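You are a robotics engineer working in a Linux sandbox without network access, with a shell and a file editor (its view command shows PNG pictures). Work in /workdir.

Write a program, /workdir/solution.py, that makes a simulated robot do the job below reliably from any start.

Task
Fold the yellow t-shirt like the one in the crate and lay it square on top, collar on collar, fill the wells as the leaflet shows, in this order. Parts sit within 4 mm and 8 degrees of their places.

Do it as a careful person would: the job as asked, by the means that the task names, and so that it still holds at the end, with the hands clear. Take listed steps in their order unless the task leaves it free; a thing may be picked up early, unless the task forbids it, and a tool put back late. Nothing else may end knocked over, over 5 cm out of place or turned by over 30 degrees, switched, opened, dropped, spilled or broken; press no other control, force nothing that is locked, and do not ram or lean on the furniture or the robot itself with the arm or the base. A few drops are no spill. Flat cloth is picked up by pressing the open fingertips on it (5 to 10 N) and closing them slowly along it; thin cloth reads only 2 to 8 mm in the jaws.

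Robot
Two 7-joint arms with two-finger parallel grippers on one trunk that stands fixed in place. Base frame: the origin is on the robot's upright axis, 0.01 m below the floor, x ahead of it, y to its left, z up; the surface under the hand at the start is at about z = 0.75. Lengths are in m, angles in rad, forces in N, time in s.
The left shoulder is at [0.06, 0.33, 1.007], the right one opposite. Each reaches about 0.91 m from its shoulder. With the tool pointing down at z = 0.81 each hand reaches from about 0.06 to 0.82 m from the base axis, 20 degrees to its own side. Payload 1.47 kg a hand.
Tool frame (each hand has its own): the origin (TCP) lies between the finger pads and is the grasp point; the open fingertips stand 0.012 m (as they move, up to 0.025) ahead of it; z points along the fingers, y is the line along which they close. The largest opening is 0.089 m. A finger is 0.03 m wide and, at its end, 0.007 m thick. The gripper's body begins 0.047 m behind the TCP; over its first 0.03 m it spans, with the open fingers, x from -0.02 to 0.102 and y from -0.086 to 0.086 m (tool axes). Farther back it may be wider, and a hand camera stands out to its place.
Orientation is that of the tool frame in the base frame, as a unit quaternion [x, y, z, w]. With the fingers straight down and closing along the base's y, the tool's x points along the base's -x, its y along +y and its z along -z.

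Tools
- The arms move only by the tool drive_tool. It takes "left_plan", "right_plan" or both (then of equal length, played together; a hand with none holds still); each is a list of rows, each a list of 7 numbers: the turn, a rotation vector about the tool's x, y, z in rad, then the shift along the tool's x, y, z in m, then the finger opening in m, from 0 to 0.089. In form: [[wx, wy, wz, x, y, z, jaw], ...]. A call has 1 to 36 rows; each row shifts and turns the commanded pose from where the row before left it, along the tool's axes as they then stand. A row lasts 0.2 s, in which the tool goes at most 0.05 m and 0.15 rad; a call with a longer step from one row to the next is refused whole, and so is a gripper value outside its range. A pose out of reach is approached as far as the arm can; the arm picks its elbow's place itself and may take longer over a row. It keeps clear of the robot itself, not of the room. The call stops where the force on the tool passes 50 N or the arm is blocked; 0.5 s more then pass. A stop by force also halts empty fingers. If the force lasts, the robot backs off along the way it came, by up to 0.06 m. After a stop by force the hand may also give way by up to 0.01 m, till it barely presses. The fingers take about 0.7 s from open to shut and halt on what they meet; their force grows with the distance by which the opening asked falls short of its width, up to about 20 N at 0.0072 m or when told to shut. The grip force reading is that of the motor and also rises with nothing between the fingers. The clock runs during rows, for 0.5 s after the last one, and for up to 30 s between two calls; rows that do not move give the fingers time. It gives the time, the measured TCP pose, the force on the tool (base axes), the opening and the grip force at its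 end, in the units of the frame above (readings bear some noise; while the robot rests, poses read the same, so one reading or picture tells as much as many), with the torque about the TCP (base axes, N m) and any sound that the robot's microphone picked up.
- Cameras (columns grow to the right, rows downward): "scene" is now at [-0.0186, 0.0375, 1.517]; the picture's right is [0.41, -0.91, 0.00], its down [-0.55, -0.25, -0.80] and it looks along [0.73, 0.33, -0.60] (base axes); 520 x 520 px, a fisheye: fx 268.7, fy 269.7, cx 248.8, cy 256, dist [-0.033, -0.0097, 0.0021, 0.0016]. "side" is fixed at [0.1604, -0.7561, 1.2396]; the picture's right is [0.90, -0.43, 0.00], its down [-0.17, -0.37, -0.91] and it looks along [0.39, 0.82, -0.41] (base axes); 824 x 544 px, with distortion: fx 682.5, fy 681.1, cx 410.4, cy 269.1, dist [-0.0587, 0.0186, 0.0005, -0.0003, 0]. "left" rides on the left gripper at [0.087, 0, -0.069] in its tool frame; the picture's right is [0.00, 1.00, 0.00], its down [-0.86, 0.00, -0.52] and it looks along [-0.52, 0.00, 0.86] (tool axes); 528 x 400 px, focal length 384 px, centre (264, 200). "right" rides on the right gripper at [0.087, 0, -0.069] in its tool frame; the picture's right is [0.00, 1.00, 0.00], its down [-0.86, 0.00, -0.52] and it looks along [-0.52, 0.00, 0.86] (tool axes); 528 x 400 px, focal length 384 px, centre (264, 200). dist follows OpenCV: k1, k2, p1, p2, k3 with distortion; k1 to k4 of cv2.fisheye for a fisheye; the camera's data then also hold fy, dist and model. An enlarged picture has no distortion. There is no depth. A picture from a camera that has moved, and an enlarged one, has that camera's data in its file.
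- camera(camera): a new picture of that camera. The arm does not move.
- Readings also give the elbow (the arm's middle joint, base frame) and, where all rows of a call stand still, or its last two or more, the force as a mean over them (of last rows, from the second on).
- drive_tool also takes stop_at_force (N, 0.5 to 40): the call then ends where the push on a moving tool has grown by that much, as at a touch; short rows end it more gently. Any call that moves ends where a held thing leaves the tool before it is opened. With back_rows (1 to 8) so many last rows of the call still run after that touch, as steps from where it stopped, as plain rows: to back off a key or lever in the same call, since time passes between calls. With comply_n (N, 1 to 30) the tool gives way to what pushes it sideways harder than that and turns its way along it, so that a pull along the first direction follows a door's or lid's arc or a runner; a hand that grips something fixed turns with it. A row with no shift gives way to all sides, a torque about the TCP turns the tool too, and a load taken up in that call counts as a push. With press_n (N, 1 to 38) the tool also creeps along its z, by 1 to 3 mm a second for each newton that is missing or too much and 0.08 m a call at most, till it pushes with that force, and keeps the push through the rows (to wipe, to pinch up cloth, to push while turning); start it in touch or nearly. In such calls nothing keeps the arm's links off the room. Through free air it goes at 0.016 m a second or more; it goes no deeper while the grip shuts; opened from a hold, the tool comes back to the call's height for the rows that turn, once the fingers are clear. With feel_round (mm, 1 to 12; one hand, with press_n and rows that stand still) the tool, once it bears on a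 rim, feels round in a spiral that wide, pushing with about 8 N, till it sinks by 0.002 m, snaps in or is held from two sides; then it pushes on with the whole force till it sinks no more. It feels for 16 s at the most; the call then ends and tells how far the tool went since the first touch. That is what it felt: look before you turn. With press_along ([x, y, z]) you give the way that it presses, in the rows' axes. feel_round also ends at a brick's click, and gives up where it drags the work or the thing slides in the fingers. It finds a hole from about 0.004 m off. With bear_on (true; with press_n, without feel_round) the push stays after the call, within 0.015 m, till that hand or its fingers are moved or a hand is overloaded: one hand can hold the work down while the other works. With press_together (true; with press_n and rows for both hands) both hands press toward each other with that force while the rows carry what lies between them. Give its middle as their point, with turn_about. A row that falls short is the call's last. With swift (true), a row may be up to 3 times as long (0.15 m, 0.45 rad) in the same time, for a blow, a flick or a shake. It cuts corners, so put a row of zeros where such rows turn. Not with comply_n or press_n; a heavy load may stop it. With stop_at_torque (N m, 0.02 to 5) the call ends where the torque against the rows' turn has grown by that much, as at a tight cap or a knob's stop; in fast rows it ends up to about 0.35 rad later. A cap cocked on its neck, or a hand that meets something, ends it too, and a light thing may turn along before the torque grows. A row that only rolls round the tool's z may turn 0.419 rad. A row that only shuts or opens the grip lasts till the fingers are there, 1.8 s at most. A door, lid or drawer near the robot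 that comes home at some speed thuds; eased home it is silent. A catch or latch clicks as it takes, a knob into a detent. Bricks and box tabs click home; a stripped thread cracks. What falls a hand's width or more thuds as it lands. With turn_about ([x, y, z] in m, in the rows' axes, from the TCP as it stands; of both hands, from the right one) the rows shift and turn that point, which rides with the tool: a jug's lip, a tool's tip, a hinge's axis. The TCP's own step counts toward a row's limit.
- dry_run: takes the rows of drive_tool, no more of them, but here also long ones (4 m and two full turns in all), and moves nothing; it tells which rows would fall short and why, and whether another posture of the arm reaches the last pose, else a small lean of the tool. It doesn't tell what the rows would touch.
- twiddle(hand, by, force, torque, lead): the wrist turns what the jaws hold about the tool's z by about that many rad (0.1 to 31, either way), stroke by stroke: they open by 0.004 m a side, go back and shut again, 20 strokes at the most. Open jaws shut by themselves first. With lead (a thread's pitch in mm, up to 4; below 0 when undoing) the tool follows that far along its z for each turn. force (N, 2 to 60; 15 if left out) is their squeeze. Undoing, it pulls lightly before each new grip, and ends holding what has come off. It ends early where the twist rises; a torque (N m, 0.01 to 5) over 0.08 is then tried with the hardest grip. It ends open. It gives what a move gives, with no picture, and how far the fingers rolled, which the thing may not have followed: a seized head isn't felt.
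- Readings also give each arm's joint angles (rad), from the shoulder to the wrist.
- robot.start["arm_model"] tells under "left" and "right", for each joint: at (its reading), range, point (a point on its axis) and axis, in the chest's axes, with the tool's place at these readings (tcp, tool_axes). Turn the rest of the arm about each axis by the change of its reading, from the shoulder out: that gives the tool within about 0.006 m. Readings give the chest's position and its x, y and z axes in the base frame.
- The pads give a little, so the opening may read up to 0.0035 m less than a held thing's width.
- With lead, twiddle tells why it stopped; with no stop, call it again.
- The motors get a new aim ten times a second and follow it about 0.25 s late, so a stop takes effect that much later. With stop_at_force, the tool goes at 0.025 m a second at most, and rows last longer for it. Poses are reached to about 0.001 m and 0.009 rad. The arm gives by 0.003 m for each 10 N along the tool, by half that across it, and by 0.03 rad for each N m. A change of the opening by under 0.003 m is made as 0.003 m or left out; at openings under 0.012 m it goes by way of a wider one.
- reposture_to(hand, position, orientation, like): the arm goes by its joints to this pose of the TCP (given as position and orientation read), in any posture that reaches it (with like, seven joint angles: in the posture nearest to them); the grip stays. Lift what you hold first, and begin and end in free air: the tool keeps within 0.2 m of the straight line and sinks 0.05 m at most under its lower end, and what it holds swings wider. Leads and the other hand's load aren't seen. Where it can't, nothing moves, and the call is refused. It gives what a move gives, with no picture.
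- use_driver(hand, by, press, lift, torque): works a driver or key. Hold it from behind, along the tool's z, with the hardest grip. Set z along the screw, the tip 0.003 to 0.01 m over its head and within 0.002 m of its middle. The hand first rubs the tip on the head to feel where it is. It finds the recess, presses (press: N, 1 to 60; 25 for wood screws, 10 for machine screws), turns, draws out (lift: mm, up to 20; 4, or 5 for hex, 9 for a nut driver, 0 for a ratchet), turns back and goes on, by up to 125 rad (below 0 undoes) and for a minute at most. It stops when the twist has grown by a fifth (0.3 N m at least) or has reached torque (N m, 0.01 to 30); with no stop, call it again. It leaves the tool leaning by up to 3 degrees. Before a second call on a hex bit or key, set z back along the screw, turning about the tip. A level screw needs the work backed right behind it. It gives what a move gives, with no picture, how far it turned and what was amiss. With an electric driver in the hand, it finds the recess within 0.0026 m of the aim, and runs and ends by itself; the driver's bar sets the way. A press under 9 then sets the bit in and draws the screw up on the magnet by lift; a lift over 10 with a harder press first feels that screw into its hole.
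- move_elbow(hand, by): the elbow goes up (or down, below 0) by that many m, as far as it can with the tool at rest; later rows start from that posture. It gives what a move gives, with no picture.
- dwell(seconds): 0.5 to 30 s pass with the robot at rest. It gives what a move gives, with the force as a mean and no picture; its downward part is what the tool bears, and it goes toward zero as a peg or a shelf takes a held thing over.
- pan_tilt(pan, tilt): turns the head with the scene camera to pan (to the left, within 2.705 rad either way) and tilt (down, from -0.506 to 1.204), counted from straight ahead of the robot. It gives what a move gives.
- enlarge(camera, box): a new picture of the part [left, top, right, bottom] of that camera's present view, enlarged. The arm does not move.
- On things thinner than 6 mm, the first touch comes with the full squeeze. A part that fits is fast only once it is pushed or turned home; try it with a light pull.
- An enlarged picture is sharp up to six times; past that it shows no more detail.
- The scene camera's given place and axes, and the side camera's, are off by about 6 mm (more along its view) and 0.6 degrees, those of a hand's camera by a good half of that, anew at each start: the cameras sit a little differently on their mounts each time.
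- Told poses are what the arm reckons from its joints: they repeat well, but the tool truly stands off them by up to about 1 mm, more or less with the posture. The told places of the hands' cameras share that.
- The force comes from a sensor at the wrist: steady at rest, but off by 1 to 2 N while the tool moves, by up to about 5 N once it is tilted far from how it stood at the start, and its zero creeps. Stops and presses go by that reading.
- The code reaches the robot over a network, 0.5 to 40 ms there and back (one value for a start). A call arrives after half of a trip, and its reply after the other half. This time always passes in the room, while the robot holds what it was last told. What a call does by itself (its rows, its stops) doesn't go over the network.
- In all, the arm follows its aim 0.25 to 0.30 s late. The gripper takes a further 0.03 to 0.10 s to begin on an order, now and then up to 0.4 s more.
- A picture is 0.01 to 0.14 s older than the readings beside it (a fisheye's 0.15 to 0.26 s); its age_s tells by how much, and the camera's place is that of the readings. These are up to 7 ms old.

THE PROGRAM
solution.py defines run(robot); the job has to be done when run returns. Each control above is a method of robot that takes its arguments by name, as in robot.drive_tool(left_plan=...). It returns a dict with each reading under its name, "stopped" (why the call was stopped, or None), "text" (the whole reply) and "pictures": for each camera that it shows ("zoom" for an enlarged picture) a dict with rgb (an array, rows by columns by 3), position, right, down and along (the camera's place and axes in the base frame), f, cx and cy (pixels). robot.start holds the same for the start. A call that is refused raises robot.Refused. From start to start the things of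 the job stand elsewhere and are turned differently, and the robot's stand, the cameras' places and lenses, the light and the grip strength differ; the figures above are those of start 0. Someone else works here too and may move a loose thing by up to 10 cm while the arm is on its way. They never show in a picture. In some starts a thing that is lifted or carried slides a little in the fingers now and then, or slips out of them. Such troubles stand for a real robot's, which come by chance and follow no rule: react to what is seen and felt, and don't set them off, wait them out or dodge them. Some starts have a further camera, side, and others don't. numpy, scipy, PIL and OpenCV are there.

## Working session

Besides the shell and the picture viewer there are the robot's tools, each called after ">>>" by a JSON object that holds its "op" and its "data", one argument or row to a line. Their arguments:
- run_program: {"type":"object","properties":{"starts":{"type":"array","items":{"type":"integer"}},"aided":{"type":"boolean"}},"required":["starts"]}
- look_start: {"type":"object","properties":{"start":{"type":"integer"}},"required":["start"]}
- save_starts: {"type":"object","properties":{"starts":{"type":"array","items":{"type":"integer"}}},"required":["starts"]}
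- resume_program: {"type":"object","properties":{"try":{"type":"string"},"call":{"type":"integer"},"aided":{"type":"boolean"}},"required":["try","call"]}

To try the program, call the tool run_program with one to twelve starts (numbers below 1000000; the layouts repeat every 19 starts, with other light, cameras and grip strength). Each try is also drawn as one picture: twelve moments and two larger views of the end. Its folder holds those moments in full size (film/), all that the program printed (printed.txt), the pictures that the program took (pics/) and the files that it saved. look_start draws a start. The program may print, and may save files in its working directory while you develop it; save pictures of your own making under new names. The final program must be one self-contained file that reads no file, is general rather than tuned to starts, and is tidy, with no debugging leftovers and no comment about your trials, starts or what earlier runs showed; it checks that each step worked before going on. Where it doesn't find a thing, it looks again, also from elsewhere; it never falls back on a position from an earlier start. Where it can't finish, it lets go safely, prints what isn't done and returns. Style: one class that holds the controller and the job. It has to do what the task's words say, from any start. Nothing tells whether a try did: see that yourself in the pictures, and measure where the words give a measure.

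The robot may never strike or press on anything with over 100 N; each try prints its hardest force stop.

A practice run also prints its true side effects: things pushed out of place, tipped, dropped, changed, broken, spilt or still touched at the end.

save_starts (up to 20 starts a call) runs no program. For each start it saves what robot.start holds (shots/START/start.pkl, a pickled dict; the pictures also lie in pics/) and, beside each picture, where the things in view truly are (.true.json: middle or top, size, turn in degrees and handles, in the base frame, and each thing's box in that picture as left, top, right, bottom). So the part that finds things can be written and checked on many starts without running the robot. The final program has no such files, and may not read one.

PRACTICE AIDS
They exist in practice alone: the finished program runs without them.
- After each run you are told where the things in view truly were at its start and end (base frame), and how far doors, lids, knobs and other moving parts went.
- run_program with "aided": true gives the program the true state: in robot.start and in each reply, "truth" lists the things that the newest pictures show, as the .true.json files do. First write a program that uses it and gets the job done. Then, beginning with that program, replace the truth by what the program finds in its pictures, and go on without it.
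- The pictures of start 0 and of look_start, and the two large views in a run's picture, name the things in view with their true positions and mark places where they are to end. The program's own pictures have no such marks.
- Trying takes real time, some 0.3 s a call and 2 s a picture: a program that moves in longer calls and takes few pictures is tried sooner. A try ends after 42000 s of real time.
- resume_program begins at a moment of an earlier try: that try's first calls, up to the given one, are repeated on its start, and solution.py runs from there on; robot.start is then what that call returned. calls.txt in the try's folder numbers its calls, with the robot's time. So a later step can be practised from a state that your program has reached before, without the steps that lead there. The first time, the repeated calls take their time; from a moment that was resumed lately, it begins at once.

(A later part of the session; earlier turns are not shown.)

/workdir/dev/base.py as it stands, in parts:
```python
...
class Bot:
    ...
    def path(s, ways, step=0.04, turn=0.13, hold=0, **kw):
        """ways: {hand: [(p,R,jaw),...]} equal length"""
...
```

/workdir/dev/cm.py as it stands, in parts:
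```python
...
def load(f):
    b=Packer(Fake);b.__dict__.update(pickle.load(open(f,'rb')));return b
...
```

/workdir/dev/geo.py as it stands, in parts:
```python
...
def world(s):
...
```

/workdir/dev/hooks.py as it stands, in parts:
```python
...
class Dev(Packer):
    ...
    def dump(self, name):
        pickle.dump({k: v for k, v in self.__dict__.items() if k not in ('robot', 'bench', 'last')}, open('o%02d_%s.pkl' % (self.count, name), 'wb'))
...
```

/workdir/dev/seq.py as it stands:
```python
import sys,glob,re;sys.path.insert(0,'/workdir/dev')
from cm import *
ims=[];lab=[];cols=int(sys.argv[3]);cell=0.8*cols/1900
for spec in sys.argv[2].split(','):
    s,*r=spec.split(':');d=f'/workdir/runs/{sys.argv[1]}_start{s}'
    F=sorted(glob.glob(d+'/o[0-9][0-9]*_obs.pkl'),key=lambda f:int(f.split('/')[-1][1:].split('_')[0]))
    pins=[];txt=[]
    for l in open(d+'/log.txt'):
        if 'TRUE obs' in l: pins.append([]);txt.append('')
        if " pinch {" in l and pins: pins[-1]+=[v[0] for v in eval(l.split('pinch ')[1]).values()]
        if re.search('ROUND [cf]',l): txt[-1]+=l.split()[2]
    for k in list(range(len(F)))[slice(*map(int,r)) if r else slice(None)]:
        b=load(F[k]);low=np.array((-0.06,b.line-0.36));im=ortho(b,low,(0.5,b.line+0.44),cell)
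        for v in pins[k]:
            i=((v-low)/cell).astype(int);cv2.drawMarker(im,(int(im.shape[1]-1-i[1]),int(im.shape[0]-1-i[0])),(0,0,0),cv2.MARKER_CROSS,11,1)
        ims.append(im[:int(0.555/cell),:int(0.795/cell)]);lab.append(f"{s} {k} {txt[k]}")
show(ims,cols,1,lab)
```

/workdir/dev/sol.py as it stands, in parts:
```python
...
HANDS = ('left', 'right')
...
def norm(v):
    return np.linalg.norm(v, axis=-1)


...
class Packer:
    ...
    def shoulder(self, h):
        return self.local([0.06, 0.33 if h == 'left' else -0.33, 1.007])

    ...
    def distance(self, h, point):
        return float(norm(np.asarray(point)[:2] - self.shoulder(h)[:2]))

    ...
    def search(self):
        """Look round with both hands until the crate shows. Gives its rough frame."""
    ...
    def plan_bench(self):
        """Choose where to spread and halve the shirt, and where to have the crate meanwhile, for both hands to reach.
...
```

```bash
cd /workdir && cat src/30_parts.py
```

```text
    # ------------------------------------------------------------------ handling the parts and the crate

    def well(self, name):
        return at(outward(self.crate, PARTS[name].well[:2]), self.crate[2])

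    def pile(self):
        return at(outward(self.crate, PILE[:2]), self.crate[2])

    def obstacles(self, but=None):
        """Frame, footprint and height of what stands on the bench."""
        things = [(self.crate, CRATE[2:], RIM), (self.pile(), np.add(PILE[2:], 0.02), PILE_TOP + 0.035 * ('shirt' in self.done))]
        if self.cloth is not None and but != 'shirt':
            things.append((*self.box(self.bench[self.cloth]), 0.08))
        return things + [(frame, PARTS[name].size, PARTS[name].height + FLOOR * (name in self.done))
                         for name, frame in self.parts.items() if name != but]

    def clearance(self, way, things):
        """The least distance between the gripper at a way point and the bench or these obstacles."""
        p, R, jaw = way
        hull = [(x, side * (jaw / 2 + y), z) for x in (-0.016, 0, 0.016) for side in (1, -1)
                for y, z in ((0, self.tip(jaw)), (0.008, self.tip(jaw)), (0.014, 0), (0.024, -0.022), (0.041, -0.047))]
        hull += [(x, y, z) for y in (-0.04, 0, 0.04)
                 for x, z in ((-0.02, -0.047), (0.04, -0.047), (0.102, -0.047), (0.115, -0.075), (-0.04, -0.08), (-0.045, -0.12))]
        hull = p + R.apply(hull)
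        return np.min([hull[:, 2]] + [np.maximum(beyond(frame, size, hull[:, :2]), hull[:, 2] - top) for frame, size, top in things])

    def grip_way(self, name, xy, base, yaw, lean, play):
        """The way point that has the fingers round the upper end of a part standing at xy."""
        part = PARTS[name]
        R = tool(yaw, lean)
        pads = self.tips_at(xy, base + max(part.height - 0.04, 0.029), R, part.size[-1])[0] + R.apply(UP * 0.006)
        return at(xy, pads[2]) - R.apply(UP * 0.006), R, min(part.size[-1] + play, WIDE)

    def plan_grip(self, name, goal, base):
        """The hand, the lean, and the tool's headings at a part and at its goal that suit best, or None."""
        plans, things = [], self.obstacles(name)
        for h in HANDS:
            for lean in np.arange(0, 1.1, 0.1):
                ends = []
                for frame, z, play in ((self.parts[name], 0.0, 0.022), (goal, base, 0.01)):
                    options = [(9.0, 0.0)]
                    for yaw in frame[2] + np.arange(0, 6.28, np.pi / (1 if len(PARTS[name].size) > 1 else 12)):
                        turn = abs(wrap(yaw - self.bearing(h, frame)))
                        way = self.grip_way(name, frame[:2], z, yaw, lean, play)
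                        if turn < 2.3 and self.stretch(h, *way[:2]) < WRIST_REACH - 0.008:
                            options.append((0.1 * turn + 150 * max(0.0, (0.001 if z else 0.008) - self.clearance(way, things)), yaw))
                    ends.append(min(options))
                plans.append((ends[0][0] + ends[1][0] + lean + self.distance(h, goal), h, lean, ends[0][1], ends[1][1]))
        return min(plans)[1:] if min(plans)[0] < 4 else None

    def confirm(self, name, shots, within):
        """The frame in which close pictures show a part, if that is near enough to where it was."""
        frame = self.find_top(name, shots, self.parts[name])
        if frame is None:
            self.ruled_out.append(self.parts[name])
        if frame is None or norm(frame[:2] - self.parts[name][:2]) > within:
            raise RuntimeError('the %s is not where it was' % name)
        return frame

    def pick(self, name, h, yaw, lean):
        """Close a hand on a part, after a last look from just above it."""
        p, R, _ = self.grip_way(name, self.parts[name][:2], 0.0, yaw, lean, 0.022)
        self.travel({h: (p + UP * 0.1, R, WIDE)})
        self.confirm(name, [self.picture(h)], 0.005)
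        self.grasp(name, h, p, R, PARTS[name].size[-1])

    def grasp(self, name, h, p, R, width):
        self.go(h, (p + UP * 0.045, R, width + 0.022))
        if self.go(h, (p, R, width + 0.022), stop_at_force=4) or not self.arrived(h, (p, R)):
            self.note('ROUND', self.pose(h)[0] - p, self.last[h + '_wrist_force'], self.last['stopped'])
            raise RuntimeError('the fingers do not get round the ' + name)
        self.go(h, (p, R, width + 0.006), (p, R, width - 0.005), rest=1)
        self.note('grip', name, h, R.apply(UP), self.width(h), self.last[h + '_grip_force'])
        if abs(self.width(h) - width) > 0.004:
            raise RuntimeError('the %s is not in the fingers' % name)
        self.holding.add(h)

    def route(self, name, start, goal):
        """Points, with heights, that take a part to its goal as low as may be."""
        vias = np.vstack([grid([0.03, -0.53], [0.42, 0.64], 0.02).reshape(-1, 2), (start + goal) / 2])
        share = np.linspace(0, 1, 60)[:, None, None]
        path = np.concatenate([start + share * (vias - start), vias + share * (goal - vias)])
        room = norm(PARTS[name].size) / 2 + 0.015
        tops = np.max([top * (beyond(frame, size, path) < room) for frame, size, top in self.obstacles(name)], 0)
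        best = np.argmin(8 * tops.max(0) + norm(vias - start) + norm(vias - goal) + 0.01 * norm(vias - vias[-1]))
        path, tops = path[:, best], tops[:, best]
        steps = np.unique(np.cumsum(norm(np.diff(path, axis=0))) // 0.02, return_index=True)[1]
        return at(path, (tops - 2 * norm(path - path[:, None])).max(1) + 0.013)[[*steps, -1]]

    def carry(self, name, h, goal, yaws, lean, higher=0.0):
        start = self.parts[name][:2]
        path = self.route(name, start, goal[:2])
        ends = (self.bearing(h, xy) + wrap(yaw - self.bearing(h, xy)) for xy, yaw in zip((start, goal), yaws))
        self.go(h, *(self.grip_way(name, p[:2], p[2] + higher, yaw, lean, -0.005) for p, yaw in zip(path, np.linspace(*ends, len(path)))), step=0.03)

    def seat(self, name, h, goal, yaw, lean):
        """Lower the held part into its well; where it meets the edge, try again a little to the side."""
        def way(offset, z):
            return self.grip_way(name, goal[:2] + offset, z, yaw, lean, -0.005)

        def height():
            return self.pose(h)[0][2] - way(0, 0.0)[0][2]

        rings = [0.0014 * ring * ray(yaw + np.pi * (i // 2 / (3 * ring) + i % 2 + 1)) for ring in (1, 2) for i in range(6 * ring)]
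        jams = 0
        for offset in [np.zeros(2)] + rings:
            self.go(h, way(offset, STRIP + 0.006), rest=1)
            if not self.go(h, way(offset, STRIP - 0.007), step=0.0012, stop_at_force=2.5) or height() < STRIP - 0.004:
                self.go(h, way(offset, FLOOR - 0.003), step=0.002, stop_at_force=7)
                self.note('seated', offset, height(), self.last[h + '_wrist_force'])
                if height() < STRIP - 0.009:
                    return True
                jams += 1
            blocked = height() > STRIP + 0.003
            self.note('rim', offset, height())
            self.go(h, way(offset, max(height(), STRIP) + 0.006))
            if blocked or jams == 3:
                break
        return False

    def release(self, h, play):
        self.holding.discard(h)
        self.go(h, self.shifted(h, 0, min(self.width(h) + play, WIDE)), rest=1)
        self.go(h, self.shifted(h, UP * 0.06), step=0.03, slack=np.inf)

    def set_down(self, name, h, goal, way):
        p, R, jaw = way
        self.go(h, (p + UP * 0.018, R, jaw), step=0.03)
        self.go(h, (p - UP * 0.005, R, jaw), step=0.002, stop_at_force=3)
        self.parts[name] = goal
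        self.release(h, 0.014)

    def awkwardness(self, h, way, things):
        """How badly a way point suits an arm, for its reach, the turn of its wrist and the room round the gripper."""
        p, R, _ = way
        ahead = (p - R.apply(UP * WRIST) - self.shoulder(h))[:2] @ ray(self.bearing(h, p))
        turn = abs(self.yaw_of(h, p, R) - self.bearing(h, p))
        short = self.stretch(h, p, R) - WRIST_REACH + 0.01, 0.18 - ahead, turn - 2.7, 0.002 - self.clearance(way, things)
        return 150 * np.maximum(short, 0).sum() + 0.03 * turn ** 2 + 1 + R.apply(UP)[2] + abs(R.apply([0, 1, 0])[2])

    def plan_recovery(self, name, middle, turn, goal):
        """The hand, the width to grip, and way points to take a fallen part and to put it down at a goal:
        upright or, if the arm cannot turn it so far, on its side."""
        part, things, plans = PARTS[name], self.obstacles(name), []

        def way(middle, turn, yaw, lean, width):
            R, up = turn * tool(yaw, lean), max(part.height / 2 - 0.03, 0.004) * np.clip(4 * np.cos(lean) + 0.7, 0, 1)
            return middle + turn.apply(UP * up) - R.apply(UP * 0.006), R, width + 0.02

        for h, lean, across in product(HANDS, np.arange(-2.4, 2.5, 0.12), range(len(part.size))):
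            width, depth = part.size[across - 1], part.size[across]
            takes, puts = [], []
            for yaw, lift in product(np.arange(0, 6.28, np.pi / (1 if len(part.size) > 1 else 24)), (0, 0.005, 0.01, 0.014)):
                take = way(middle + UP * lift, turn, yaw + across * np.pi / 2, lean, width)
                if take[1].apply(UP)[2] < -0.35:
                    takes.append((self.awkwardness(h, take, things) + 40 * lift, take))
            for yaw, tipped in product(self.bearing(h, goal) + np.arange(-2.4, 2.5, 0.3), (0, 0.13, 0.26, np.pi / 2)):
                z = (part.height * np.cos(tipped) + depth * np.sin(tipped)) / 2
                put = way(at(goal[:2], z), tilt(-tipped * np.sign(lean), yaw), yaw, lean, width)
                if put[1].apply(UP)[2] < -0.35:
                    lengthwise = (tipped > 1) * abs(np.cos(yaw - self.bearing(h, goal)))
                    puts.append((self.awkwardness(h, put, things) + min(2 * tipped, 1.5) + lengthwise, put))
            if takes and puts:
                (cost, take), (more, put) = (min(options, key=lambda option: option[0]) for options in (takes, puts))
                plans.append((cost + more, h, width, take, put))
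        cost, *plan = min(plans, key=lambda plan: plan[0])
        self.note('RECOVER', cost, plan[0], plan[2][1].apply(UP), plan[3][1].apply(UP), (plan[3][1] * plan[2][1].inv() * turn).apply(UP), goal)
        if cost > 4:
            raise RuntimeError('there is no way to grip the ' + name)
        return plan

    def recover(self, name, middle, turn):
        """Take a part from however it lies or stands and set it upright on a free spot."""
        self.parts[name] = at(middle[:2], heading(turn.apply([1, 0, 0])))
        foot, upright = middle - UP * PARTS[name].height / 2, turn.apply(UP)[2] > 0.99
        if upright and norm(foot - at(self.well(name)[:2], FLOOR)) < 0.004:
            self.done.append(name)
        elif not upright or foot[2] > 0.006 or beyond(self.crate, CRATE[2:], foot[:2]) < 0:
            goal = self.free_spot(name, (0.05, middle[1]))
            h, width, (p, R, _), (q, S, _) = self.plan_recovery(name, middle, turn, goal)
            self.travel({h: (p + UP * 0.1, R, WIDE)})
            self.grasp(name, h, p, R, width)
            self.go(h, self.shifted(h, UP * 0.09), step=0.02)
            self.travel({h: (q + UP * 0.03, S, self.jaw[h])})
            self.set_down(name, h, goal, (q, S, self.jaw[h]))
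            if (S * R.inv() * turn).apply(UP)[2] < 0.5:
                raise RuntimeError('the %s still lies on its side' % name)

    def intrusion(self, name, points):
        """How far a part standing at these points reaches into the room that the shirt and the crate need."""
        rooms = [(np.array([0.3, self.line + 0.06, 0.0]), (0.8, 0.88))]
        for a, b in pairwise(self.berths.values()):
            rooms += [(frame, np.add(CRATE[2:], 0.016)) for frame in np.linspace(a, b, 4)[1:] if norm(a - b) > 0]
        return norm(PARTS[name].size) / 2 - np.min([beyond(frame, size, points) for frame, size in rooms], 0)

    def free_spot(self, name, near, lasting=True):
        """A place on the bench for a part that is clear of everything and, if it is to last, of the work to come."""
        spots = grid([0.05, -0.53], [0.36, 0.74], 0.01).reshape(-1, 2)
        room = np.min([beyond(frame, size, spots) for frame, size, _ in self.obstacles(name)], 0)
        cost = norm(spots - near) - 30 * np.minimum(room, 0.062)
        cost += 100 * np.maximum(self.intrusion(name, spots), -0.01) if self.berths and lasting else 0.0
        cost += 10 * np.min([[max(0.78, self.distance(h, spot), self.distance(h, self.parts[name])) for spot in spots] for h in HANDS], 0)
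        return at(spots[cost.argmin()], 0.0)

    def plan_move(self, name, goal, base):
        """Like plan_grip; where no grip serves both ends, the part is first set down between the arms."""
        if self.plan_grip(name, goal, base) is None:
            between = self.free_spot(name, (0.05, np.mean([self.shoulder(h)[1] for h in HANDS])), lasting=False)
            if self.plan_grip(name, between, 0.0):
                self.move_part(name, between)
        plan = self.plan_grip(name, goal, base)
        if plan is None:
            raise RuntimeError('there is no way to grip the ' + name)
        return plan

    def move_part(self, name, goal=None):
        """One attempt to take a part to a place on the bench or, without one, into its well."""
        base = FLOOR if goal is None else 0.0
        h = self.plan_move(name, self.well(name) if base else goal, base)[0]
        if base:
            goal = self.locate_well(name, h)
        views = [self.look(h, self.parts[name][:2], 0.27, turn, 0.25, PARTS[name].height) for turn in (1.2, -1.2)]
        self.parts[name] = self.confirm(name, views, 0.03)
        h, lean, *yaws = self.plan_move(name, goal, base)
        frame = self.parts[name]
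        self.pick(name, h, yaws[0], lean)
        self.carry(name, h, goal, yaws, lean)
        if not base:
            return self.set_down(name, h, goal, self.grip_way(name, goal[:2], 0.0, yaws[1], lean, -0.005))
        if not self.seat(name, h, goal, yaws[1], lean):
            self.parts[name] = goal
            self.carry(name, h, frame, yaws[::-1], lean, 0.02)
            self.set_down(name, h, frame, self.grip_way(name, frame[:2], 0.0, yaws[0], lean, -0.005))
            raise RuntimeError('the %s does not go into its well' % name)
        self.release(h, 0.011)

    def locate_well(self, name, h):
        for _ in range(2):
            shots = [self.look(h, self.well(name)[:2], 0.3, turn, 0.0, STRIP) for turn in (1.2, -1.2)]
            empty = [other for other in PARTS if other not in self.done][:2]
            wells = outline(*((*np.subtract(PARTS[other].well[:2], PARTS[name].well[:2]), *PARTS[other].well[2:]) for other in empty))
            frame, score = next(self.matches(shots, {STRIP: wells}, self.well(name), 0.01, cell=0.0007))
            self.note('well', name, frame - self.well(name), score)
            if score > 0.35:
                self.crate = self.crate + frame - self.well(name)
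                return frame
            self.locate_crate()
        raise RuntimeError('the well of the %s does not show' % name)

    def sits(self, name):
        """Whether a part is seen to stand on the floor of its well."""
        well = self.well(name)
        shots = [self.look(self.nearer(well), well[:2], 0.27, turn, slant, FLOOR + PARTS[name].height) for turn, slant in ((0.6, 0), (0, 0.6))]
        frame = self.find_top(name, shots, well, FLOOR)
        self.note('sits', name, None if frame is None else frame - well)
        return frame is not None and norm(frame[:2] - well[:2]) < 0.005

    def wall_grip(self, h, place, yaw, frames):
        """Way points that have a hand on a place of the crate's wall with the crate in each of these frames, or None."""
        for lean in np.arange(0, 1.0, 0.05):
            ways = [self.tips_at(outward(frame, place), 0.013, tool(frame[2] + yaw, lean), 0.0) for frame in frames]
            if max(self.stretch(h, *way[:2]) for way in ways) < WRIST_REACH - 0.008:
                return ways
        return None

    def crate_grip(self, goal):
        """The hand on the wall, and way points from where the crate is toward a goal, as far as the hands reach."""
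        hole, way = PARTS['coffee tin'].well, goal - self.crate
        near, left = np.add(CRATE[2:], CRATE_INSIDE[2:]) / [-4, 4]
        for share in np.arange(1, min(0.9, 0.03 / norm(way[:2])), -0.1):
            frames = self.crate, self.crate + share * way
            ways = dict(left=self.wall_grip('left', (hole[0], left), 0.0, frames),
                        right=[self.tips_at(outward(frame, hole[:2]), 0.014, tool(frame[2]), 0.026) for frame in frames])
            if ways['left'] and max(self.stretch('right', *pin[:2]) for pin in ways['right']) < WRIST_REACH:
                return 'left', ways
        for h in HANDS:
            grip = ((0.0, left), 0.0) if abs(way[1]) > 0.5 * abs(way[0]) else ((near, -0.02), -OUTWARD[h])
            ways = self.wall_grip(h, *grip, (self.crate, self.crate + min(1.0, 0.07 / norm(way[:2])) * way))
            if ways:
                return h, {h: ways}
        raise RuntimeError('the crate is out of reach')

    def slide_crate(self, goal):
        """Slide the crate to a frame, with one hand on its wall and the fingers of the other in a well."""
        for _ in range(7):
            if norm(self.crate[:2] - goal[:2]) < 0.012:
                return
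            h, ways = self.crate_grip(goal)
            self.travel({k: (w[0][0] + UP * 0.035, w[0][1], 0.024 if k == h else 0.014) for k, w in ways.items()})
            if self.move({k: [(*w[0][:2], self.jaw[k])] for k, w in ways.items()}, 0.004, stop_at_force=5):
                raise RuntimeError('the fingers do not get a hold on the crate')
            self.move({k: w[:1] for k, w in ways.items()}, rest=1)
            if not 0.004 < self.width(h) < 0.012:
                raise RuntimeError("the crate's wall is not in the fingers")
            stuck = self.move({k: w[1:] for k, w in ways.items()}, stop_at_force=18)
            self.note('slid', self.crate, stuck, [self.last[k + '_wrist_force'] for k in ways])
            self.move({k: [self.shifted(k, UP * z, 0.022) for z in (0, 0, 0.05)] for k in ways}, 0.03)
            self.crate = self.crate + at((self.pose(h)[0] - ways[h][0][0])[:2], 0.0)
            self.locate_crate()
            if stuck:
                break
        raise RuntimeError('the crate does not slide')
```

```bash
cd /workdir && python dev/seq.py 044 80:2:6,42:2:6,1343 5 && grep -vE "touch|lead " runs/044_start1343/log.txt | cut -c1-200 | sed -n 18,60p
```

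```text
[289] TRUE obs 7min [[137, 463, 1], [190, 547, 23], [206, 467, 1], [223, 515, 1], [230, 527, 14]] 0.17 top 0.0975
[289] FIT [0.2847 0.5561 0.0119] 0.1108 0.2285
[289] ROUND fan
[297] pinch {'left': ([0.189, 0.65], [0.16, 0.05], 0.0024)}
[312] TRUE obs 11min [[139, 448, 6], [230, 473, 15], [210, 379, 3], [170, 393, 1], [272, 420, 1]] 0.25 top 0.0825
[319] pinch {'left': ([0.226, 0.388], [0.0, -0.0], 0.0037)}
[338] TRUE obs 15min [[201, 202, 6], [229, 394, 25], [196, 655, 14], [152, 317, 24], [193, 439, 47]] 0.29 top 0.0695
[346] pinch {'left': ([0.202, 0.21], [-0.04, -0.0], 0.0031)}
[364] TRUE obs 17min [[196, 667, 20], [172, 366, 22], [333, 164, 1], [180, 329, 4], [184, 234, 4]] 0.37 top 0.0535
[372] REFUSED right it found no way there; nothing moved [-0.48, -0.569, -0.016, 2.306, -0.01, 1.206, 0.007] [ 0.6148  1.0739 -0.1416  0.7076 -0.3951  1.0051  1.0454]
[383] pinch {'left': ([0.202, 0.671], [0.46, 0.15], 0.0017), 'right': ([0.274, 0.115], [-0.23, 0.6], 0.002)}
[390] span 0.5151
[408] TRUE obs 22min [[54, 575, 13], [227, 342, 3], [41, 28, 10], [335, 416, 1], [269, 148, 1]] 0.64 top 0.0285
[408] FIT [ 0.3091  0.2468 -0.2407] 0.0547 0.066
[408] ROUND cuffs
[422] pinch {'left': ([0.334, 0.419], [-0.58, 0.55], 0.0024), 'right': ([0.049, 0.032], [-0.18, -0.0], 0.0027)}
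[429] span 0.5059
[429] print 9.5258
[454] TRUE obs 27min [[352, 483, 1], [361, 153, 5], [15, 47, 7], [20, 547, 6], [107, 284, 5]] 0.72 top 0.0365
[454] FIT [0.3633 0.312  0.0436] 0.0076 0.036
[519] TRUE obs 32min [[385, 495, 1], [442, 164, 4], [109, 48, 9], [11, 524, 9], [-17, 265, -24]] 0.88 top 0.0205
[519] FIT [0.4254 0.3278 0.1551] 0.0163 0.0225
[532] TRUE obs 32min [[434, 489, 1], [464, 156, 4], [129, 54, 9], [68, 539, 8], [2, 285, 1]] 0.89 top 0.0255
[532] FIT [0.4578 0.3188 0.091 ] 0.0189 0.0175
[532] ROUND cuffs
[544] pinch {'left': ([0.074, 0.536], [0.31, -0.0], 0.0027), 'right': ([0.113, 0.06], [-0.18, -0.0], 0.0031)}
[549] span 0.4965
[549] print 0.0
[575] TRUE obs 36min [[351, 463, 2], [358, 139, 8], [7, 44, 17], [-14, 554, -18], [-8, 288, -101]] 0.76 top 0.0225
[575] FIT [0.3609 0.2988 0.0243] 0.0064 0.022
[631] TRUE obs 40min [[451, 471, 2], [445, 143, 8], [102, 53, 17], [81, 557, 5], [-8, 293, 1]] 0.93 top 0.0195
[631] FIT [ 0.4567  0.3007 -0.003 ] 0.008 0.0147
[637] pinch {'left': ([0.362, 0.464], [-0.13, 0.65], 0.0027)}
[648] TRUE obs 41min [[402, 410, 21], [456, 157, 8], [111, 55, 17], [110, 557, 4], [-5, 299, 1]] 0.83 top 0.0365
[655] pinch {'left': ([0.153, 0.532], [-0.0, -0.0], 0.0027)}
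[669] TRUE obs 43min [[403, 414, 17], [456, 157, 8], [111, 55, 17], [125, 261, 26], [-2, 304, 1]] 0.7 top 0.0365
[675] pinch {'left': ([0.383, 0.402], [0.02, 0.7], 0.0044)}
[685] TRUE obs 44min [[407, 350, 46], [461, 167, 8], [111, 55, 17], [125, 261, 26], [-2, 304, 1]] 0.68 top 0.0475
[692] pinch {'left': ([0.379, 0.156], [0.02, 1.0], 0.0027)}
[703] TRUE obs 45min [[421, 326, 44], [400, 225, 25], [138, 75, 17], [125, 261, 26], [-1, 303, 1]] 0.57 top 0.0455
[710] pinch {'left': ([0.161, 0.084], [0.03, -0.0], 0.0044)}
[722] TRUE obs 47min [[420, 328, 44], [393, 220, 18], [123, 386, 25], [132, 296, 13], [0, 306, 1]] 0.46 top 0.0455
[722] STRIP 0.4546 0.1873
```

View /workdir/tmp/a.png

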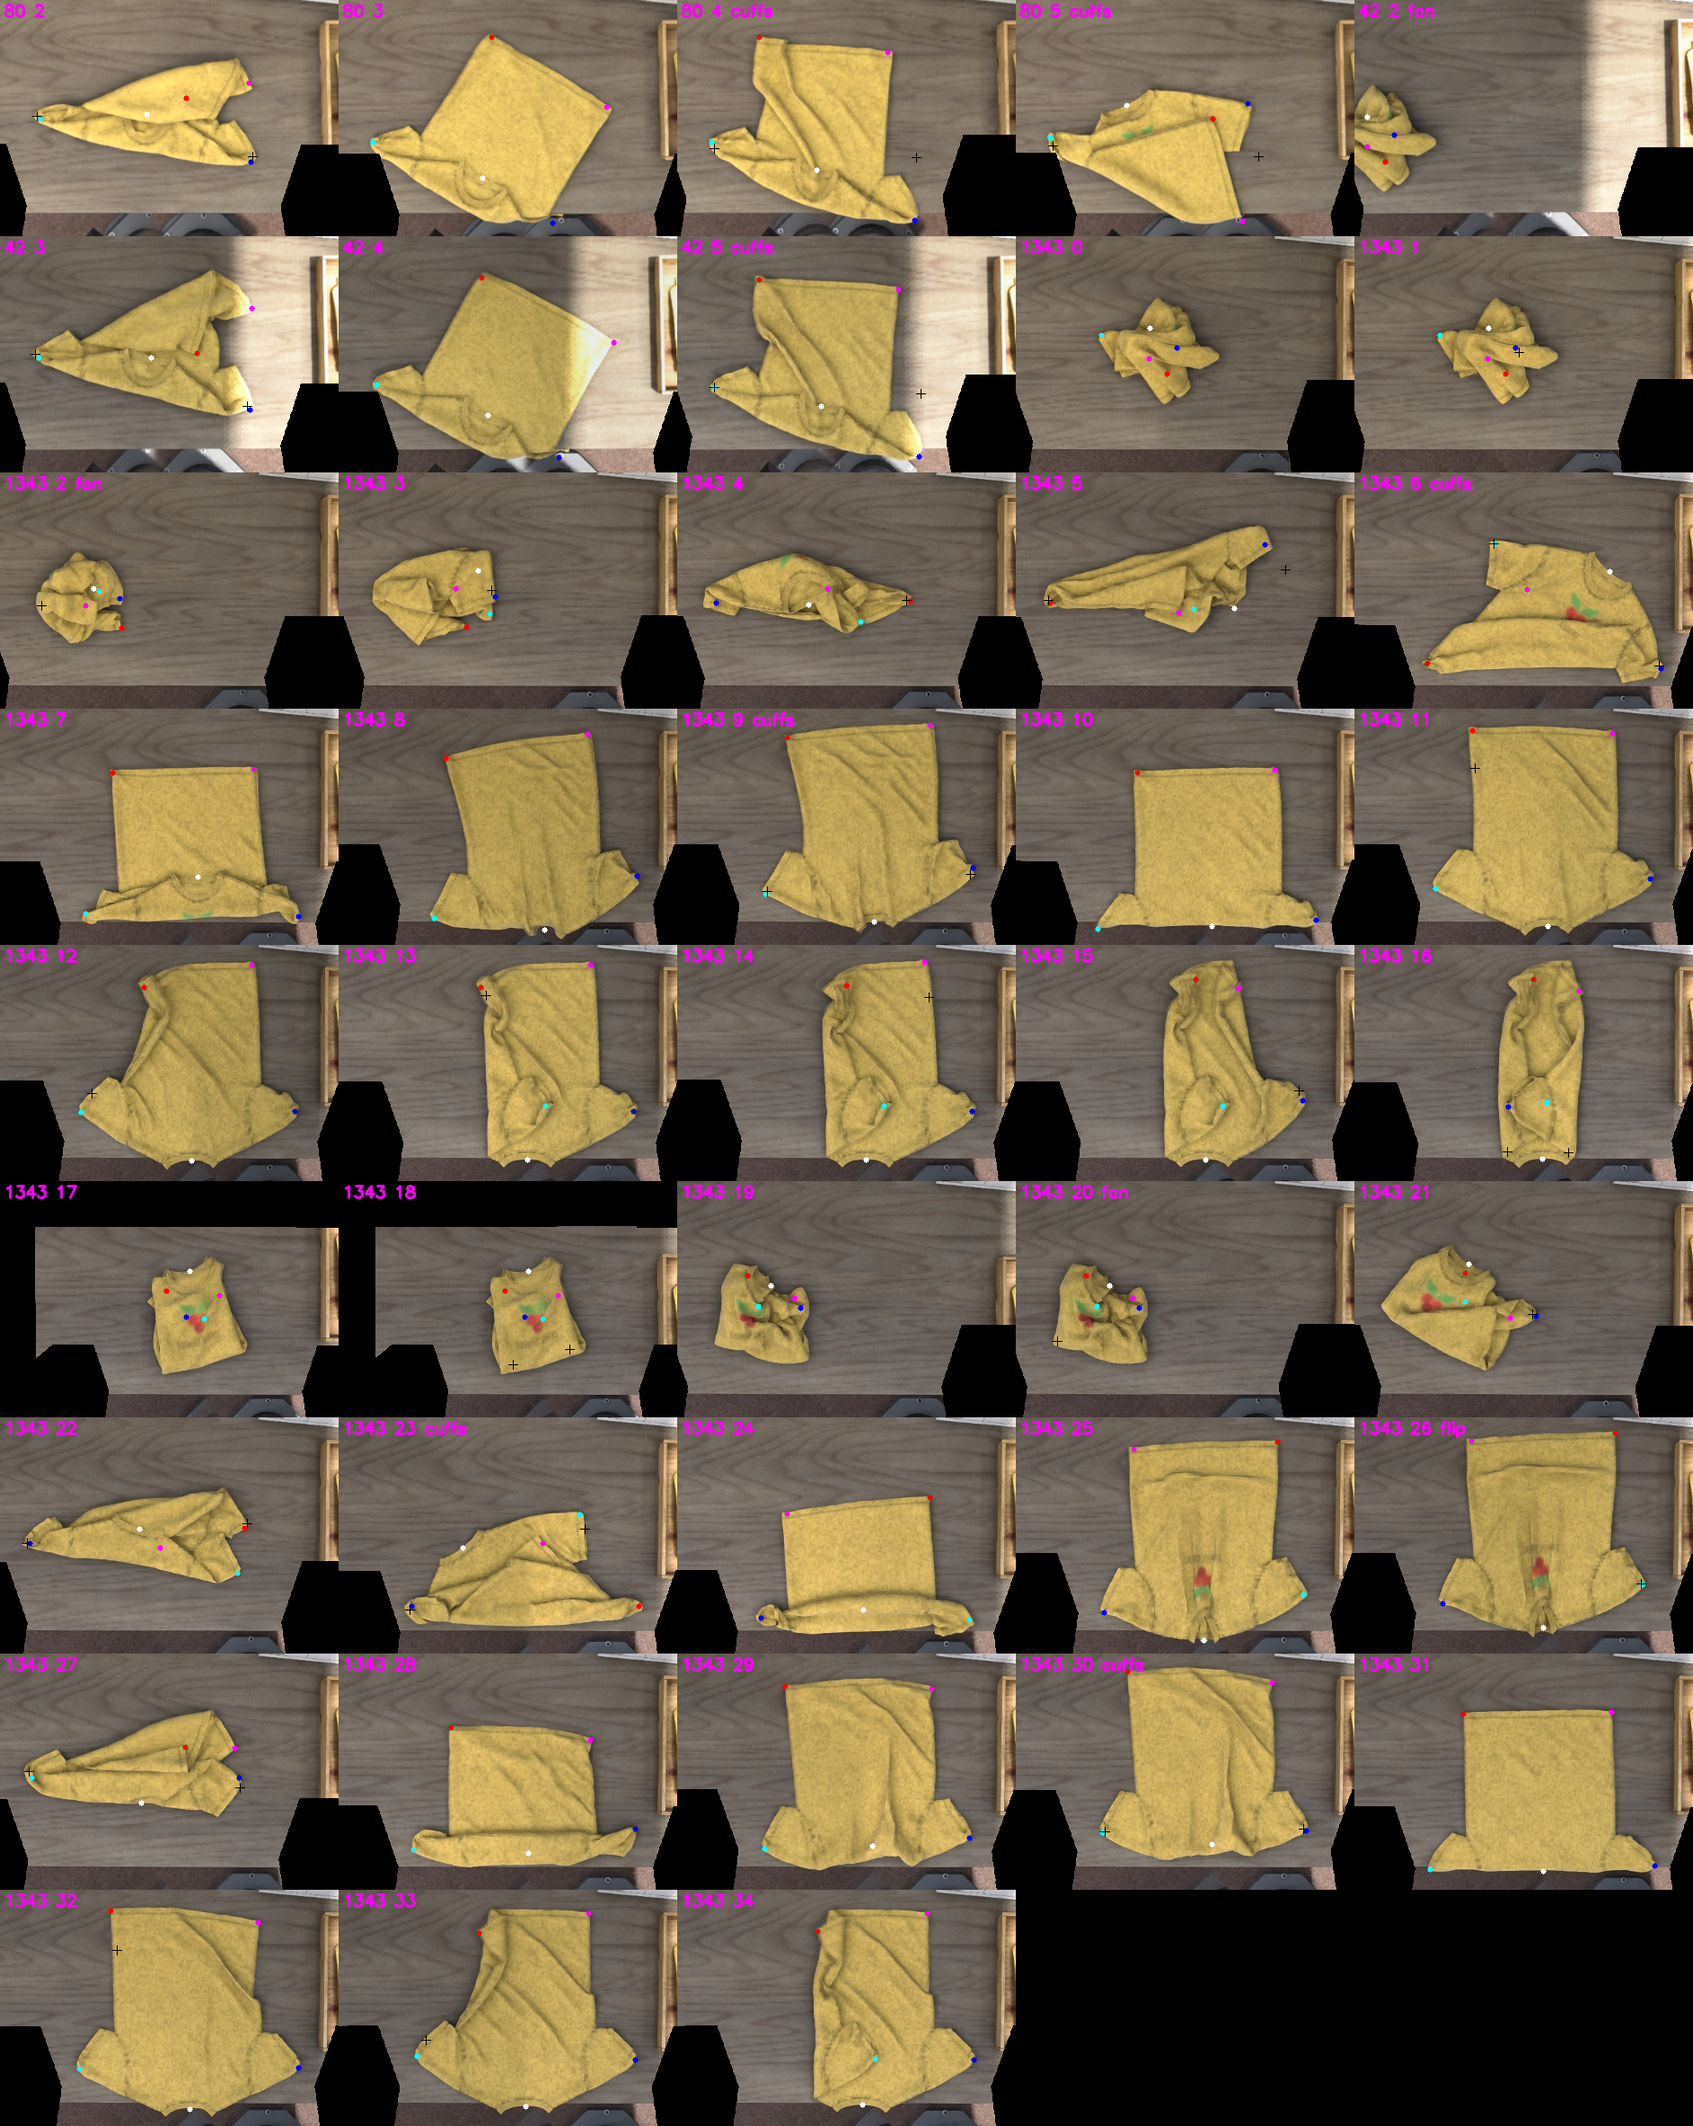

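```bash
cd /workdir && cat dev/geo.py dev/plan.py dev/pick.py; ls shots | wc -l; cat dev/cm.py
```

```text
import sys;sys.path.insert(0,'/workdir/dev')
from off import *
def world(s):
    T={}
    for f in glob.glob(f'/workdir/shots/{s}/pics/*.true.json'):
        for t in json.load(open(f))['things']: T[t['name']]=t
    if 'gift crate' not in T: return None
    c=T['gift crate'];a=wrap(np.radians(c['yaw'])+np.pi/2,np.pi)
    b=Packer(type('R',(),dict(start=pickle.load(open(f'/workdir/shots/{s}/start.pkl','rb')))));b.origin[2]=c['foot_top_z'][0]
    b.rebase(at(outward(at(c['centre'][:2],a),[-0.28,0.1855]),a));b.crate=np.array([0.28,-0.1855,0])
    b.parts={n:at(b.local(T[n]['centre'])[:2],np.radians(T[n]['yaw'])-a) for n in PARTS if n in T}
    b.heap=b.local(T['yellow t-shirt']['centre'])[:2] if 'yellow t-shirt' in T else None
    return b
if __name__=='__main__':
  for s in sorted(map(int,os.listdir('/workdir/shots')),key=lambda s:(s%19,s)):
    if s%19 in (0,1,4,6,9,17):
        b=world(s)
        if b: print(s%19,s,round(b.axes.as_rotvec()[2],2),*[(100*b.shoulder(h)[:2]).astype(int) for h in HANDS],'|',*[(100*p[:2]).astype(int) for p in b.parts.values()],b.heap)
import sys;sys.path.insert(0,'/workdir/dev')
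from geo import *
from cm import load
seen=set()
for s in sorted(map(int,os.listdir('/workdir/shots')),key=lambda s:(s%19,s)):
    b=world(s)
    if b and (s%19,round(b.shoulder("left")[1]/.05),round(b.shoulder("left")[0]/.05)) not in seen and len(b.parts)==4:
        seen.add((s%19,round(b.shoulder("left")[1]/.05),round(b.shoulder("left")[0]/.05)));print('\n',s%19,end=' ');b.note=lambda *w:print(np.round(w[1:],2),end='');b.plan_bench();b.cloth=norm(b.bench-b.heap)<0.11
        for name in sorted(b.parts, key=lambda name: b.parts[name][1]):
            if b.intrusion(name, b.parts[name][:2]) > 0:
                g=b.free_spot(name,b.parts[name][:2])
                try: pl=b.plan_grip(name,g,0.0)[0][0]
                except Exception as e: pl=e
                print(' ',name[0],*(100*g[:2]).astype(int),pl,end='');b.parts[name]=g
import sys
lo=int(sys.argv[1]);L=[int(x) for x in sys.argv[2].split(',')]
print([next(s for s in range(lo,lo+229) if s%12==k%12 and s%19==l) for k,l in enumerate(L)])
146
import sys,glob;sys.path.insert(0,'/workdir/dev')
from off import *
def load(f):
    b=Packer(Fake);b.__dict__.update(pickle.load(open(f,'rb')));return b
def ortho(b,low=(-0.06,-0.3),high=(0.6,0.72),cell=0.002,z=0.004,keys=True,S=None):
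    XY=grid(low,high,cell);tot=0;cnt=0
    for s in S or b.shots:
        w=b.sample(s,cv2.distanceTransform(np.pad(b.unhidden(s)[1:-1,1:-1],1).astype(np.uint8),cv2.DIST_L2,3),at(XY,z))**6
        tot=tot+w[...,None]*b.sample(s,s['rgb'],at(XY,z));cnt=cnt+w
    im=np.ascontiguousarray((tot/np.maximum(cnt,1e-9)[...,None]).astype(np.uint8))
    if keys and hasattr(b,'keys'):
        for k,c in zip(b.keys,[(255,0,0),(255,0,255),(0,0,255),(0,255,255),(255,255,255)]):
            i=((k[:2]-low)/cell).astype(int);cv2.circle(im,(int(i[1]),int(i[0])),3,c,-1)
    return np.ascontiguousarray(im[::-1,::-1])
if __name__=='__main__':
    run,starts,pat,cols=sys.argv[1],sys.argv[2].split(','),sys.argv[3],int(sys.argv[4]);cell=float(sys.argv[5]) if len(sys.argv)>5 else 0.003
    box=[float(x) for x in sys.argv[6].split(',')] if len(sys.argv)>6 else (-0.06,-0.2,0.58,0.72)
    if starts==['all']: starts=[d.split('start')[-1] for d in sorted(glob.glob(f'/workdir/runs/{run}_start*'))]
    ims=[];lab=[]
    for s in starts:
      for p in pat.split(','):
        p,*ix=p.split(':')
        F=sorted(glob.glob(f'/workdir/runs/{run}_start{s}/[oc][0-9][0-9]_{p}.*'),key=lambda f:f.split('/')[-1][1:3])
        if ix: F=[F[int(i)] if -len(F)<=int(i)<len(F) else None for i in ix]
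        for f in F:
            W,H=int((box[3]-box[1])/cell),int((box[2]-box[0])/cell)
            im=np.zeros((H,W,3),np.uint8) if f is None else ortho(load(f),box[:2],box[2:],cell,z=0.04 if 'end' in f else 0.004) if f.endswith('pkl') else cv2.imread(f)[120:440,30:490,::-1]
            ims.append(cv2.resize(im,(W,H)));lab.append(s+' '+(f.split('/')[-1][:-4] if f else ''))
    show(ims,cols,1,lab)
```

```bash
cd /workdir && cat > tmp/r.py <<'E'
import sys;sys.path.insert(0,'/workdir/dev')
from geo import *
from cm import load
from collections import defaultdict
G=defaultdict(list)
B={}
for s in sorted(map(int,os.listdir('/workdir/shots'))):
    b=world(s)
    if b: B[s]=b
for d in glob.glob('/workdir/runs/0[34]*_start*'):
    F=sorted(glob.glob(d+'/o*_obs.pkl'))
    if F:
        b=load(F[0]); s=int(d.split('start')[-1].split('_')[0])
        if s not in B: b.crate=np.array([0.28,-0.1855,0]); B[s]=b
for s,b in B.items():
    b.note=lambda *w:0;b.plan_bench()
    l=b.line
    G[(s%19,*np.round(b.shoulder('left')[:2]/0.04).astype(int).tolist(),round(b.axes.as_rotvec()[2]/0.1))].append((s,round(b.axes.as_rotvec()[2],2),(100*b.shoulder('left')[:2]).astype(int),(100*b.shoulder('right')[:2]).astype(int),round(l,2),round(b.distance('left',(0.44,l+0.165)),2),[round(b.distance(h,(0.44,l-0.165)),2) for h in HANDS]))
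pickle.dump({s:(b.origin,b.axes) for s,b in B.items()},open('/workdir/tmp/stands.pkl','wb'))
for k in sorted(G): print(k[0],len(G[k]),*G[k][0])
E
python tmp/r.py
```

```text
0 7 19 0.09 [-30  23] [-35 -41] 0.31 0.78 [0.75, 0.98]
0 3 1140 0.09 [-29  24] [-35 -41] 0.31 0.77 [0.74, 0.97]
1 8 1 0.09 [-30   0] [-36 -66] 0.06 0.78 [0.75, 0.98]
2 7 2 0.02 [-40  33] [-41 -32] 0.31 0.86 [0.87, 0.98]
3 4 3 -0.02 [-43  36] [-42 -29] 0.31 0.88 [0.9, 0.97]
4 2 23 -0.09 [-45  47] [-39 -18] 0.34 0.89 [0.94, 0.91]
4 1 194 -0.09 [-40  52] [-34 -13] 0.39 0.84 [0.89, 0.86]
4 1 4 0.7 [-22   5] [-64 -45] 0.06 0.69 [0.68, 1.14]
4 6 61 0.7 [-22  25] [-64 -25] 0.06 0.66 [0.75, 1.1]
5 5 5 0.05 [-34  45] [-37 -19] 0.33 0.78 [0.83, 0.89]
5 1 1012 0.05 [-33  45] [-37 -20] 0.32 0.78 [0.83, 0.89]
5 1 1297 0.05 [-33  46] [-36 -19] 0.33 0.78 [0.83, 0.89]
6 3 6 -0.03 [-45  56] [-43  -9] 0.4 0.9 [0.96, 0.94]
6 1 1013 -0.03 [-40  69] [-37   3] 0.4 0.85 [0.96, 0.84]
6 1 5003 -0.03 [-40  71] [-38   5] 0.4 0.86 [0.97, 0.84]
7 1 5061 0.04 [-45  27] [-48 -38] 0.12 0.89 [0.95, 0.98]
7 5 7 0.03 [-35  37] [-38 -28] 0.31 0.81 [0.83, 0.93]
7 1 1071 0.04 [-35  38] [-37 -27] 0.31 0.8 [0.83, 0.92]
8 6 8 -0.02 [-37  33] [-36 -32] 0.31 0.83 [0.84, 0.93]
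9 6 104 -0.05 [-35  18] [-32 -47] 0.23 0.83 [0.81, 0.94]
9 2 1149 -0.05 [-35  18] [-32 -47] 0.23 0.82 [0.8, 0.93]
10 2 1036 0.05 [-35  40] [-38 -25] 0.31 0.8 [0.84, 0.92]
10 5 10 0.05 [-35  40] [-39 -25] 0.31 0.8 [0.84, 0.92]
11 8 11 -0.07 [-40  33] [-35 -32] 0.31 0.85 [0.86, 0.92]
12 7 12 0.0 [-40  30] [-40 -35] 0.31 0.87 [0.86, 0.99]
13 2 1343 -0.09 [-47  36] [-41 -29] 0.31 0.92 [0.94, 0.96]
13 9 13 -0.09 [-37  36] [-31 -28] 0.31 0.82 [0.84, 0.87]
14 10 14 -0.03 [-38  31] [-36 -34] 0.31 0.84 [0.85, 0.94]
15 8 15 0.1 [-35  37] [-42 -27] 0.31 0.8 [0.83, 0.96]
15 1 1345 0.11 [-34  38] [-41 -27] 0.31 0.8 [0.82, 0.96]
16 7 16 -0.1 [-43  33] [-36 -32] 0.31 0.89 [0.9, 0.93]
17 5 112 0.03 [-35  16] [-37 -49] 0.15 0.81 [0.81, 0.95]
17 2 1252 0.82 [-18  16] [-67 -28] 0.06 0.63 [0.68, 1.12]
18 5 18 -0.09 [-45  34] [-40 -30] 0.31 0.91 [0.92, 0.96]
```

```bash
cd /workdir && cat > tmp/h.py <<'E'
import glob,re,numpy as np
R=[]
for d in sorted(glob.glob('/workdir/runs/03[58]_*')+glob.glob('/workdir/runs/04[34]_*')):
    prev=None;pin=None
    for l in open(d+'/log.txt'):
        if 'TRUE obs' in l:
            K=np.array(eval(re.search(r'\[\[.*\]\]',l).group()))/1000;op=float(l.split(']] ')[1].split()[0])
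            if pin is not None and prev is not None and len(pin)==1 and pop>0.55:
                (h,(xy,(yaw,lean),w)),=pin.items()
                k=np.argmin(np.linalg.norm(prev[:2,:2]-xy,axis=1))
                if xy[0]>0.3 and prev[k,2]<0.012 and abs(prev[k,1]-prev[4,1])>0.12:
                    s=1 if k==0 else -1
                    R.append((round(prev[k,0]-xy[0],3),d[-13:].split('/')[-1].replace('start',''),h[0],'LR'[k],lean,w,np.round([(K[k,0]-prev[k,0]),s*(prev[k,1]-K[k,1]),K[k,2]],3).tolist()))
            prev=K;pin=None;pop=op
        if ' pinch {' in l: pin=eval(l.split('pinch ')[1])
for r in sorted(R): print(*r)
E
python tmp/h.py | awk '{printf "%-58s%s", $0, (NR%2?" | ":"\n")}'
```

```text
-0.004 043_61 l R 0.25 0.0048 [-0.043, 0.107, 0.024]       | 0.007 043_61 l L -0.0 0.0032 [-0.014, 0.104, 0.017]       
0.015 044_1345 l L 0.3 0.0029 [-0.022, 0.136, 0.015]       | 0.02 035_1071 l R 0.55 0.0032 [-0.03, 0.106, 0.026]       
0.02 035_1149 l L 0.45 0.0027 [-0.023, 0.136, 0.016]       | 0.02 038_1206 l R 0.5 0.0032 [-0.045, 0.071, 0.018]       
0.02 038_1210 l L 0.4 0.0032 [-0.019, 0.14, 0.017]         | 0.021 043_5003 l L 0.75 0.0028 [-0.049, 0.15, 0.014]      
0.021 043_5073 l R 0.2 0.0032 [-0.044, 0.124, 0.02]        | 0.021 044_1345 l R 0.5 0.0029 [-0.036, 0.087, 0.022]      
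0.023 035_1135 l L 0.6 0.0029 [-0.037, 0.146, 0.014]       | 0.023 038_1223 l L 0.35 0.0038 [-0.034, 0.144, 0.016]     
0.024 035_1071 l L 0.35 0.0024 [-0.032, 0.127, 0.02]       | 0.024 035_1141 l R 0.2 0.0021 [-0.047, 0.09, 0.01]        
0.024 038_1340 l L 0.3 0.0027 [-0.026, 0.13, 0.013]        | 0.024 044_5074 l R 0.2 0.0032 [-0.038, 0.144, 0.018]      
0.025 038_1303 l L 0.65 0.0028 [-0.044, 0.128, 0.023]      | 0.025 043_5073 l L 0.25 0.0032 [-0.029, 0.139, 0.017]     
0.025 044_5003 r R 0.8 0.0028 [-0.021, 0.095, 0.017]       | 0.025 044_5074 l L 0.3 0.0027 [-0.03, 0.125, 0.021]       
0.026 035_1136 l L 0.35 0.0037 [-0.02, 0.101, 0.023]       | 0.027 035_1036 l L 0.35 0.0047 [-0.014, 0.102, 0.018]     
0.027 038_1297 l L 0.25 0.002 [-0.028, 0.123, 0.017]       | 0.027 043_5066 l L 0.5 0.0028 [-0.028, 0.131, 0.022]      
0.028 035_1149 l R 0.4 0.0033 [-0.039, 0.095, 0.016]       | 0.028 044_5074 l L 0.25 0.0032 [-0.024, 0.13, 0.022]      
0.029 038_1206 l L 0.5 0.0032 [-0.038, 0.144, 0.025]       | 0.029 043_5075 l L 0.6 0.0028 [-0.023, 0.118, 0.015]      
0.03 035_1037 l L 0.6 0.0024 [-0.036, 0.128, 0.019]        | 0.031 038_1161 l L 0.6 0.0027 [-0.049, 0.111, 0.034]      
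0.033 038_1223 l R 0.55 0.0032 [-0.03, 0.093, 0.013]       | 0.036 038_1190 l L 0.6 0.0027 [-0.035, 0.155, 0.021]      
0.036 044_5003 l L 0.85 0.0028 [-0.068, 0.126, 0.036]      | 0.037 043_5066 l R 0.6 0.0032 [-0.05, 0.134, 0.029]       
0.039 038_1340 l R 0.6 0.0027 [-0.04, 0.09, 0.02]          | 0.041 035_1135 l R 0.65 0.0033 [-0.043, 0.094, 0.014]     
0.041 038_1303 l R 0.65 0.0028 [-0.045, 0.114, 0.024]      | 0.041 044_5061 l L 0.75 0.0027 [-0.022, 0.135, 0.019]     
0.042 038_1210 l R 0.65 0.0029 [-0.054, 0.113, 0.027]      | 0.042 044_1346 l R 0.8 0.0029 [-0.042, 0.079, 0.034]      
0.044 044_1342 l L 0.6 0.0028 [-0.041, 0.155, 0.024]       | 0.047 035_1037 l R 0.6 0.0031 [-0.038, 0.101, 0.022]      
0.05 038_1190 l R 0.6 0.0033 [-0.039, 0.066, 0.017]        | 0.055 044_1342 l R 0.6 0.0032 [-0.043, 0.098, 0.013]      
0.055 044_1346 l L 0.65 0.0029 [-0.03, 0.118, 0.02]        | 0.056 035_1127 l L 0.7 0.0035 [-0.035, 0.121, 0.021]      
0.06 038_1200 l L 0.6 0.0026 [-0.033, 0.129, 0.022]        | 0.064 038_1251 l R 0.65 0.0032 [-0.041, 0.029, 0.018]     
0.066 038_1161 l R 0.55 0.0034 [-0.055, 0.059, 0.02]       | 0.07 043_5075 l R 0.55 0.0031 [-0.056, 0.092, 0.028]      
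0.077 038_1253 l L 0.65 0.0029 [-0.024, 0.142, 0.021]      | 0.082 044_1343 l R 1.0 0.0027 [-0.061, 0.058, 0.025]      
0.087 038_1200 l R 0.6 0.0033 [-0.073, 0.029, 0.007]       | 0.089 044_1343 l L 0.65 0.0027 [-0.049, 0.061, 0.021]     
0.092 044_1343 l L 0.65 0.0031 [-0.053, 0.071, 0.013]      | 0.105 038_1253 l R 0.65 0.0029 [-0.085, 0.011, 0.013]     
0.129 044_5061 l R 0.9 0.0032 [-0.09, 0.024, 0.01]         | 0.149 035_1127 l R 0.6 0.0029 [-0.073, -0.027, 0.008]     
```

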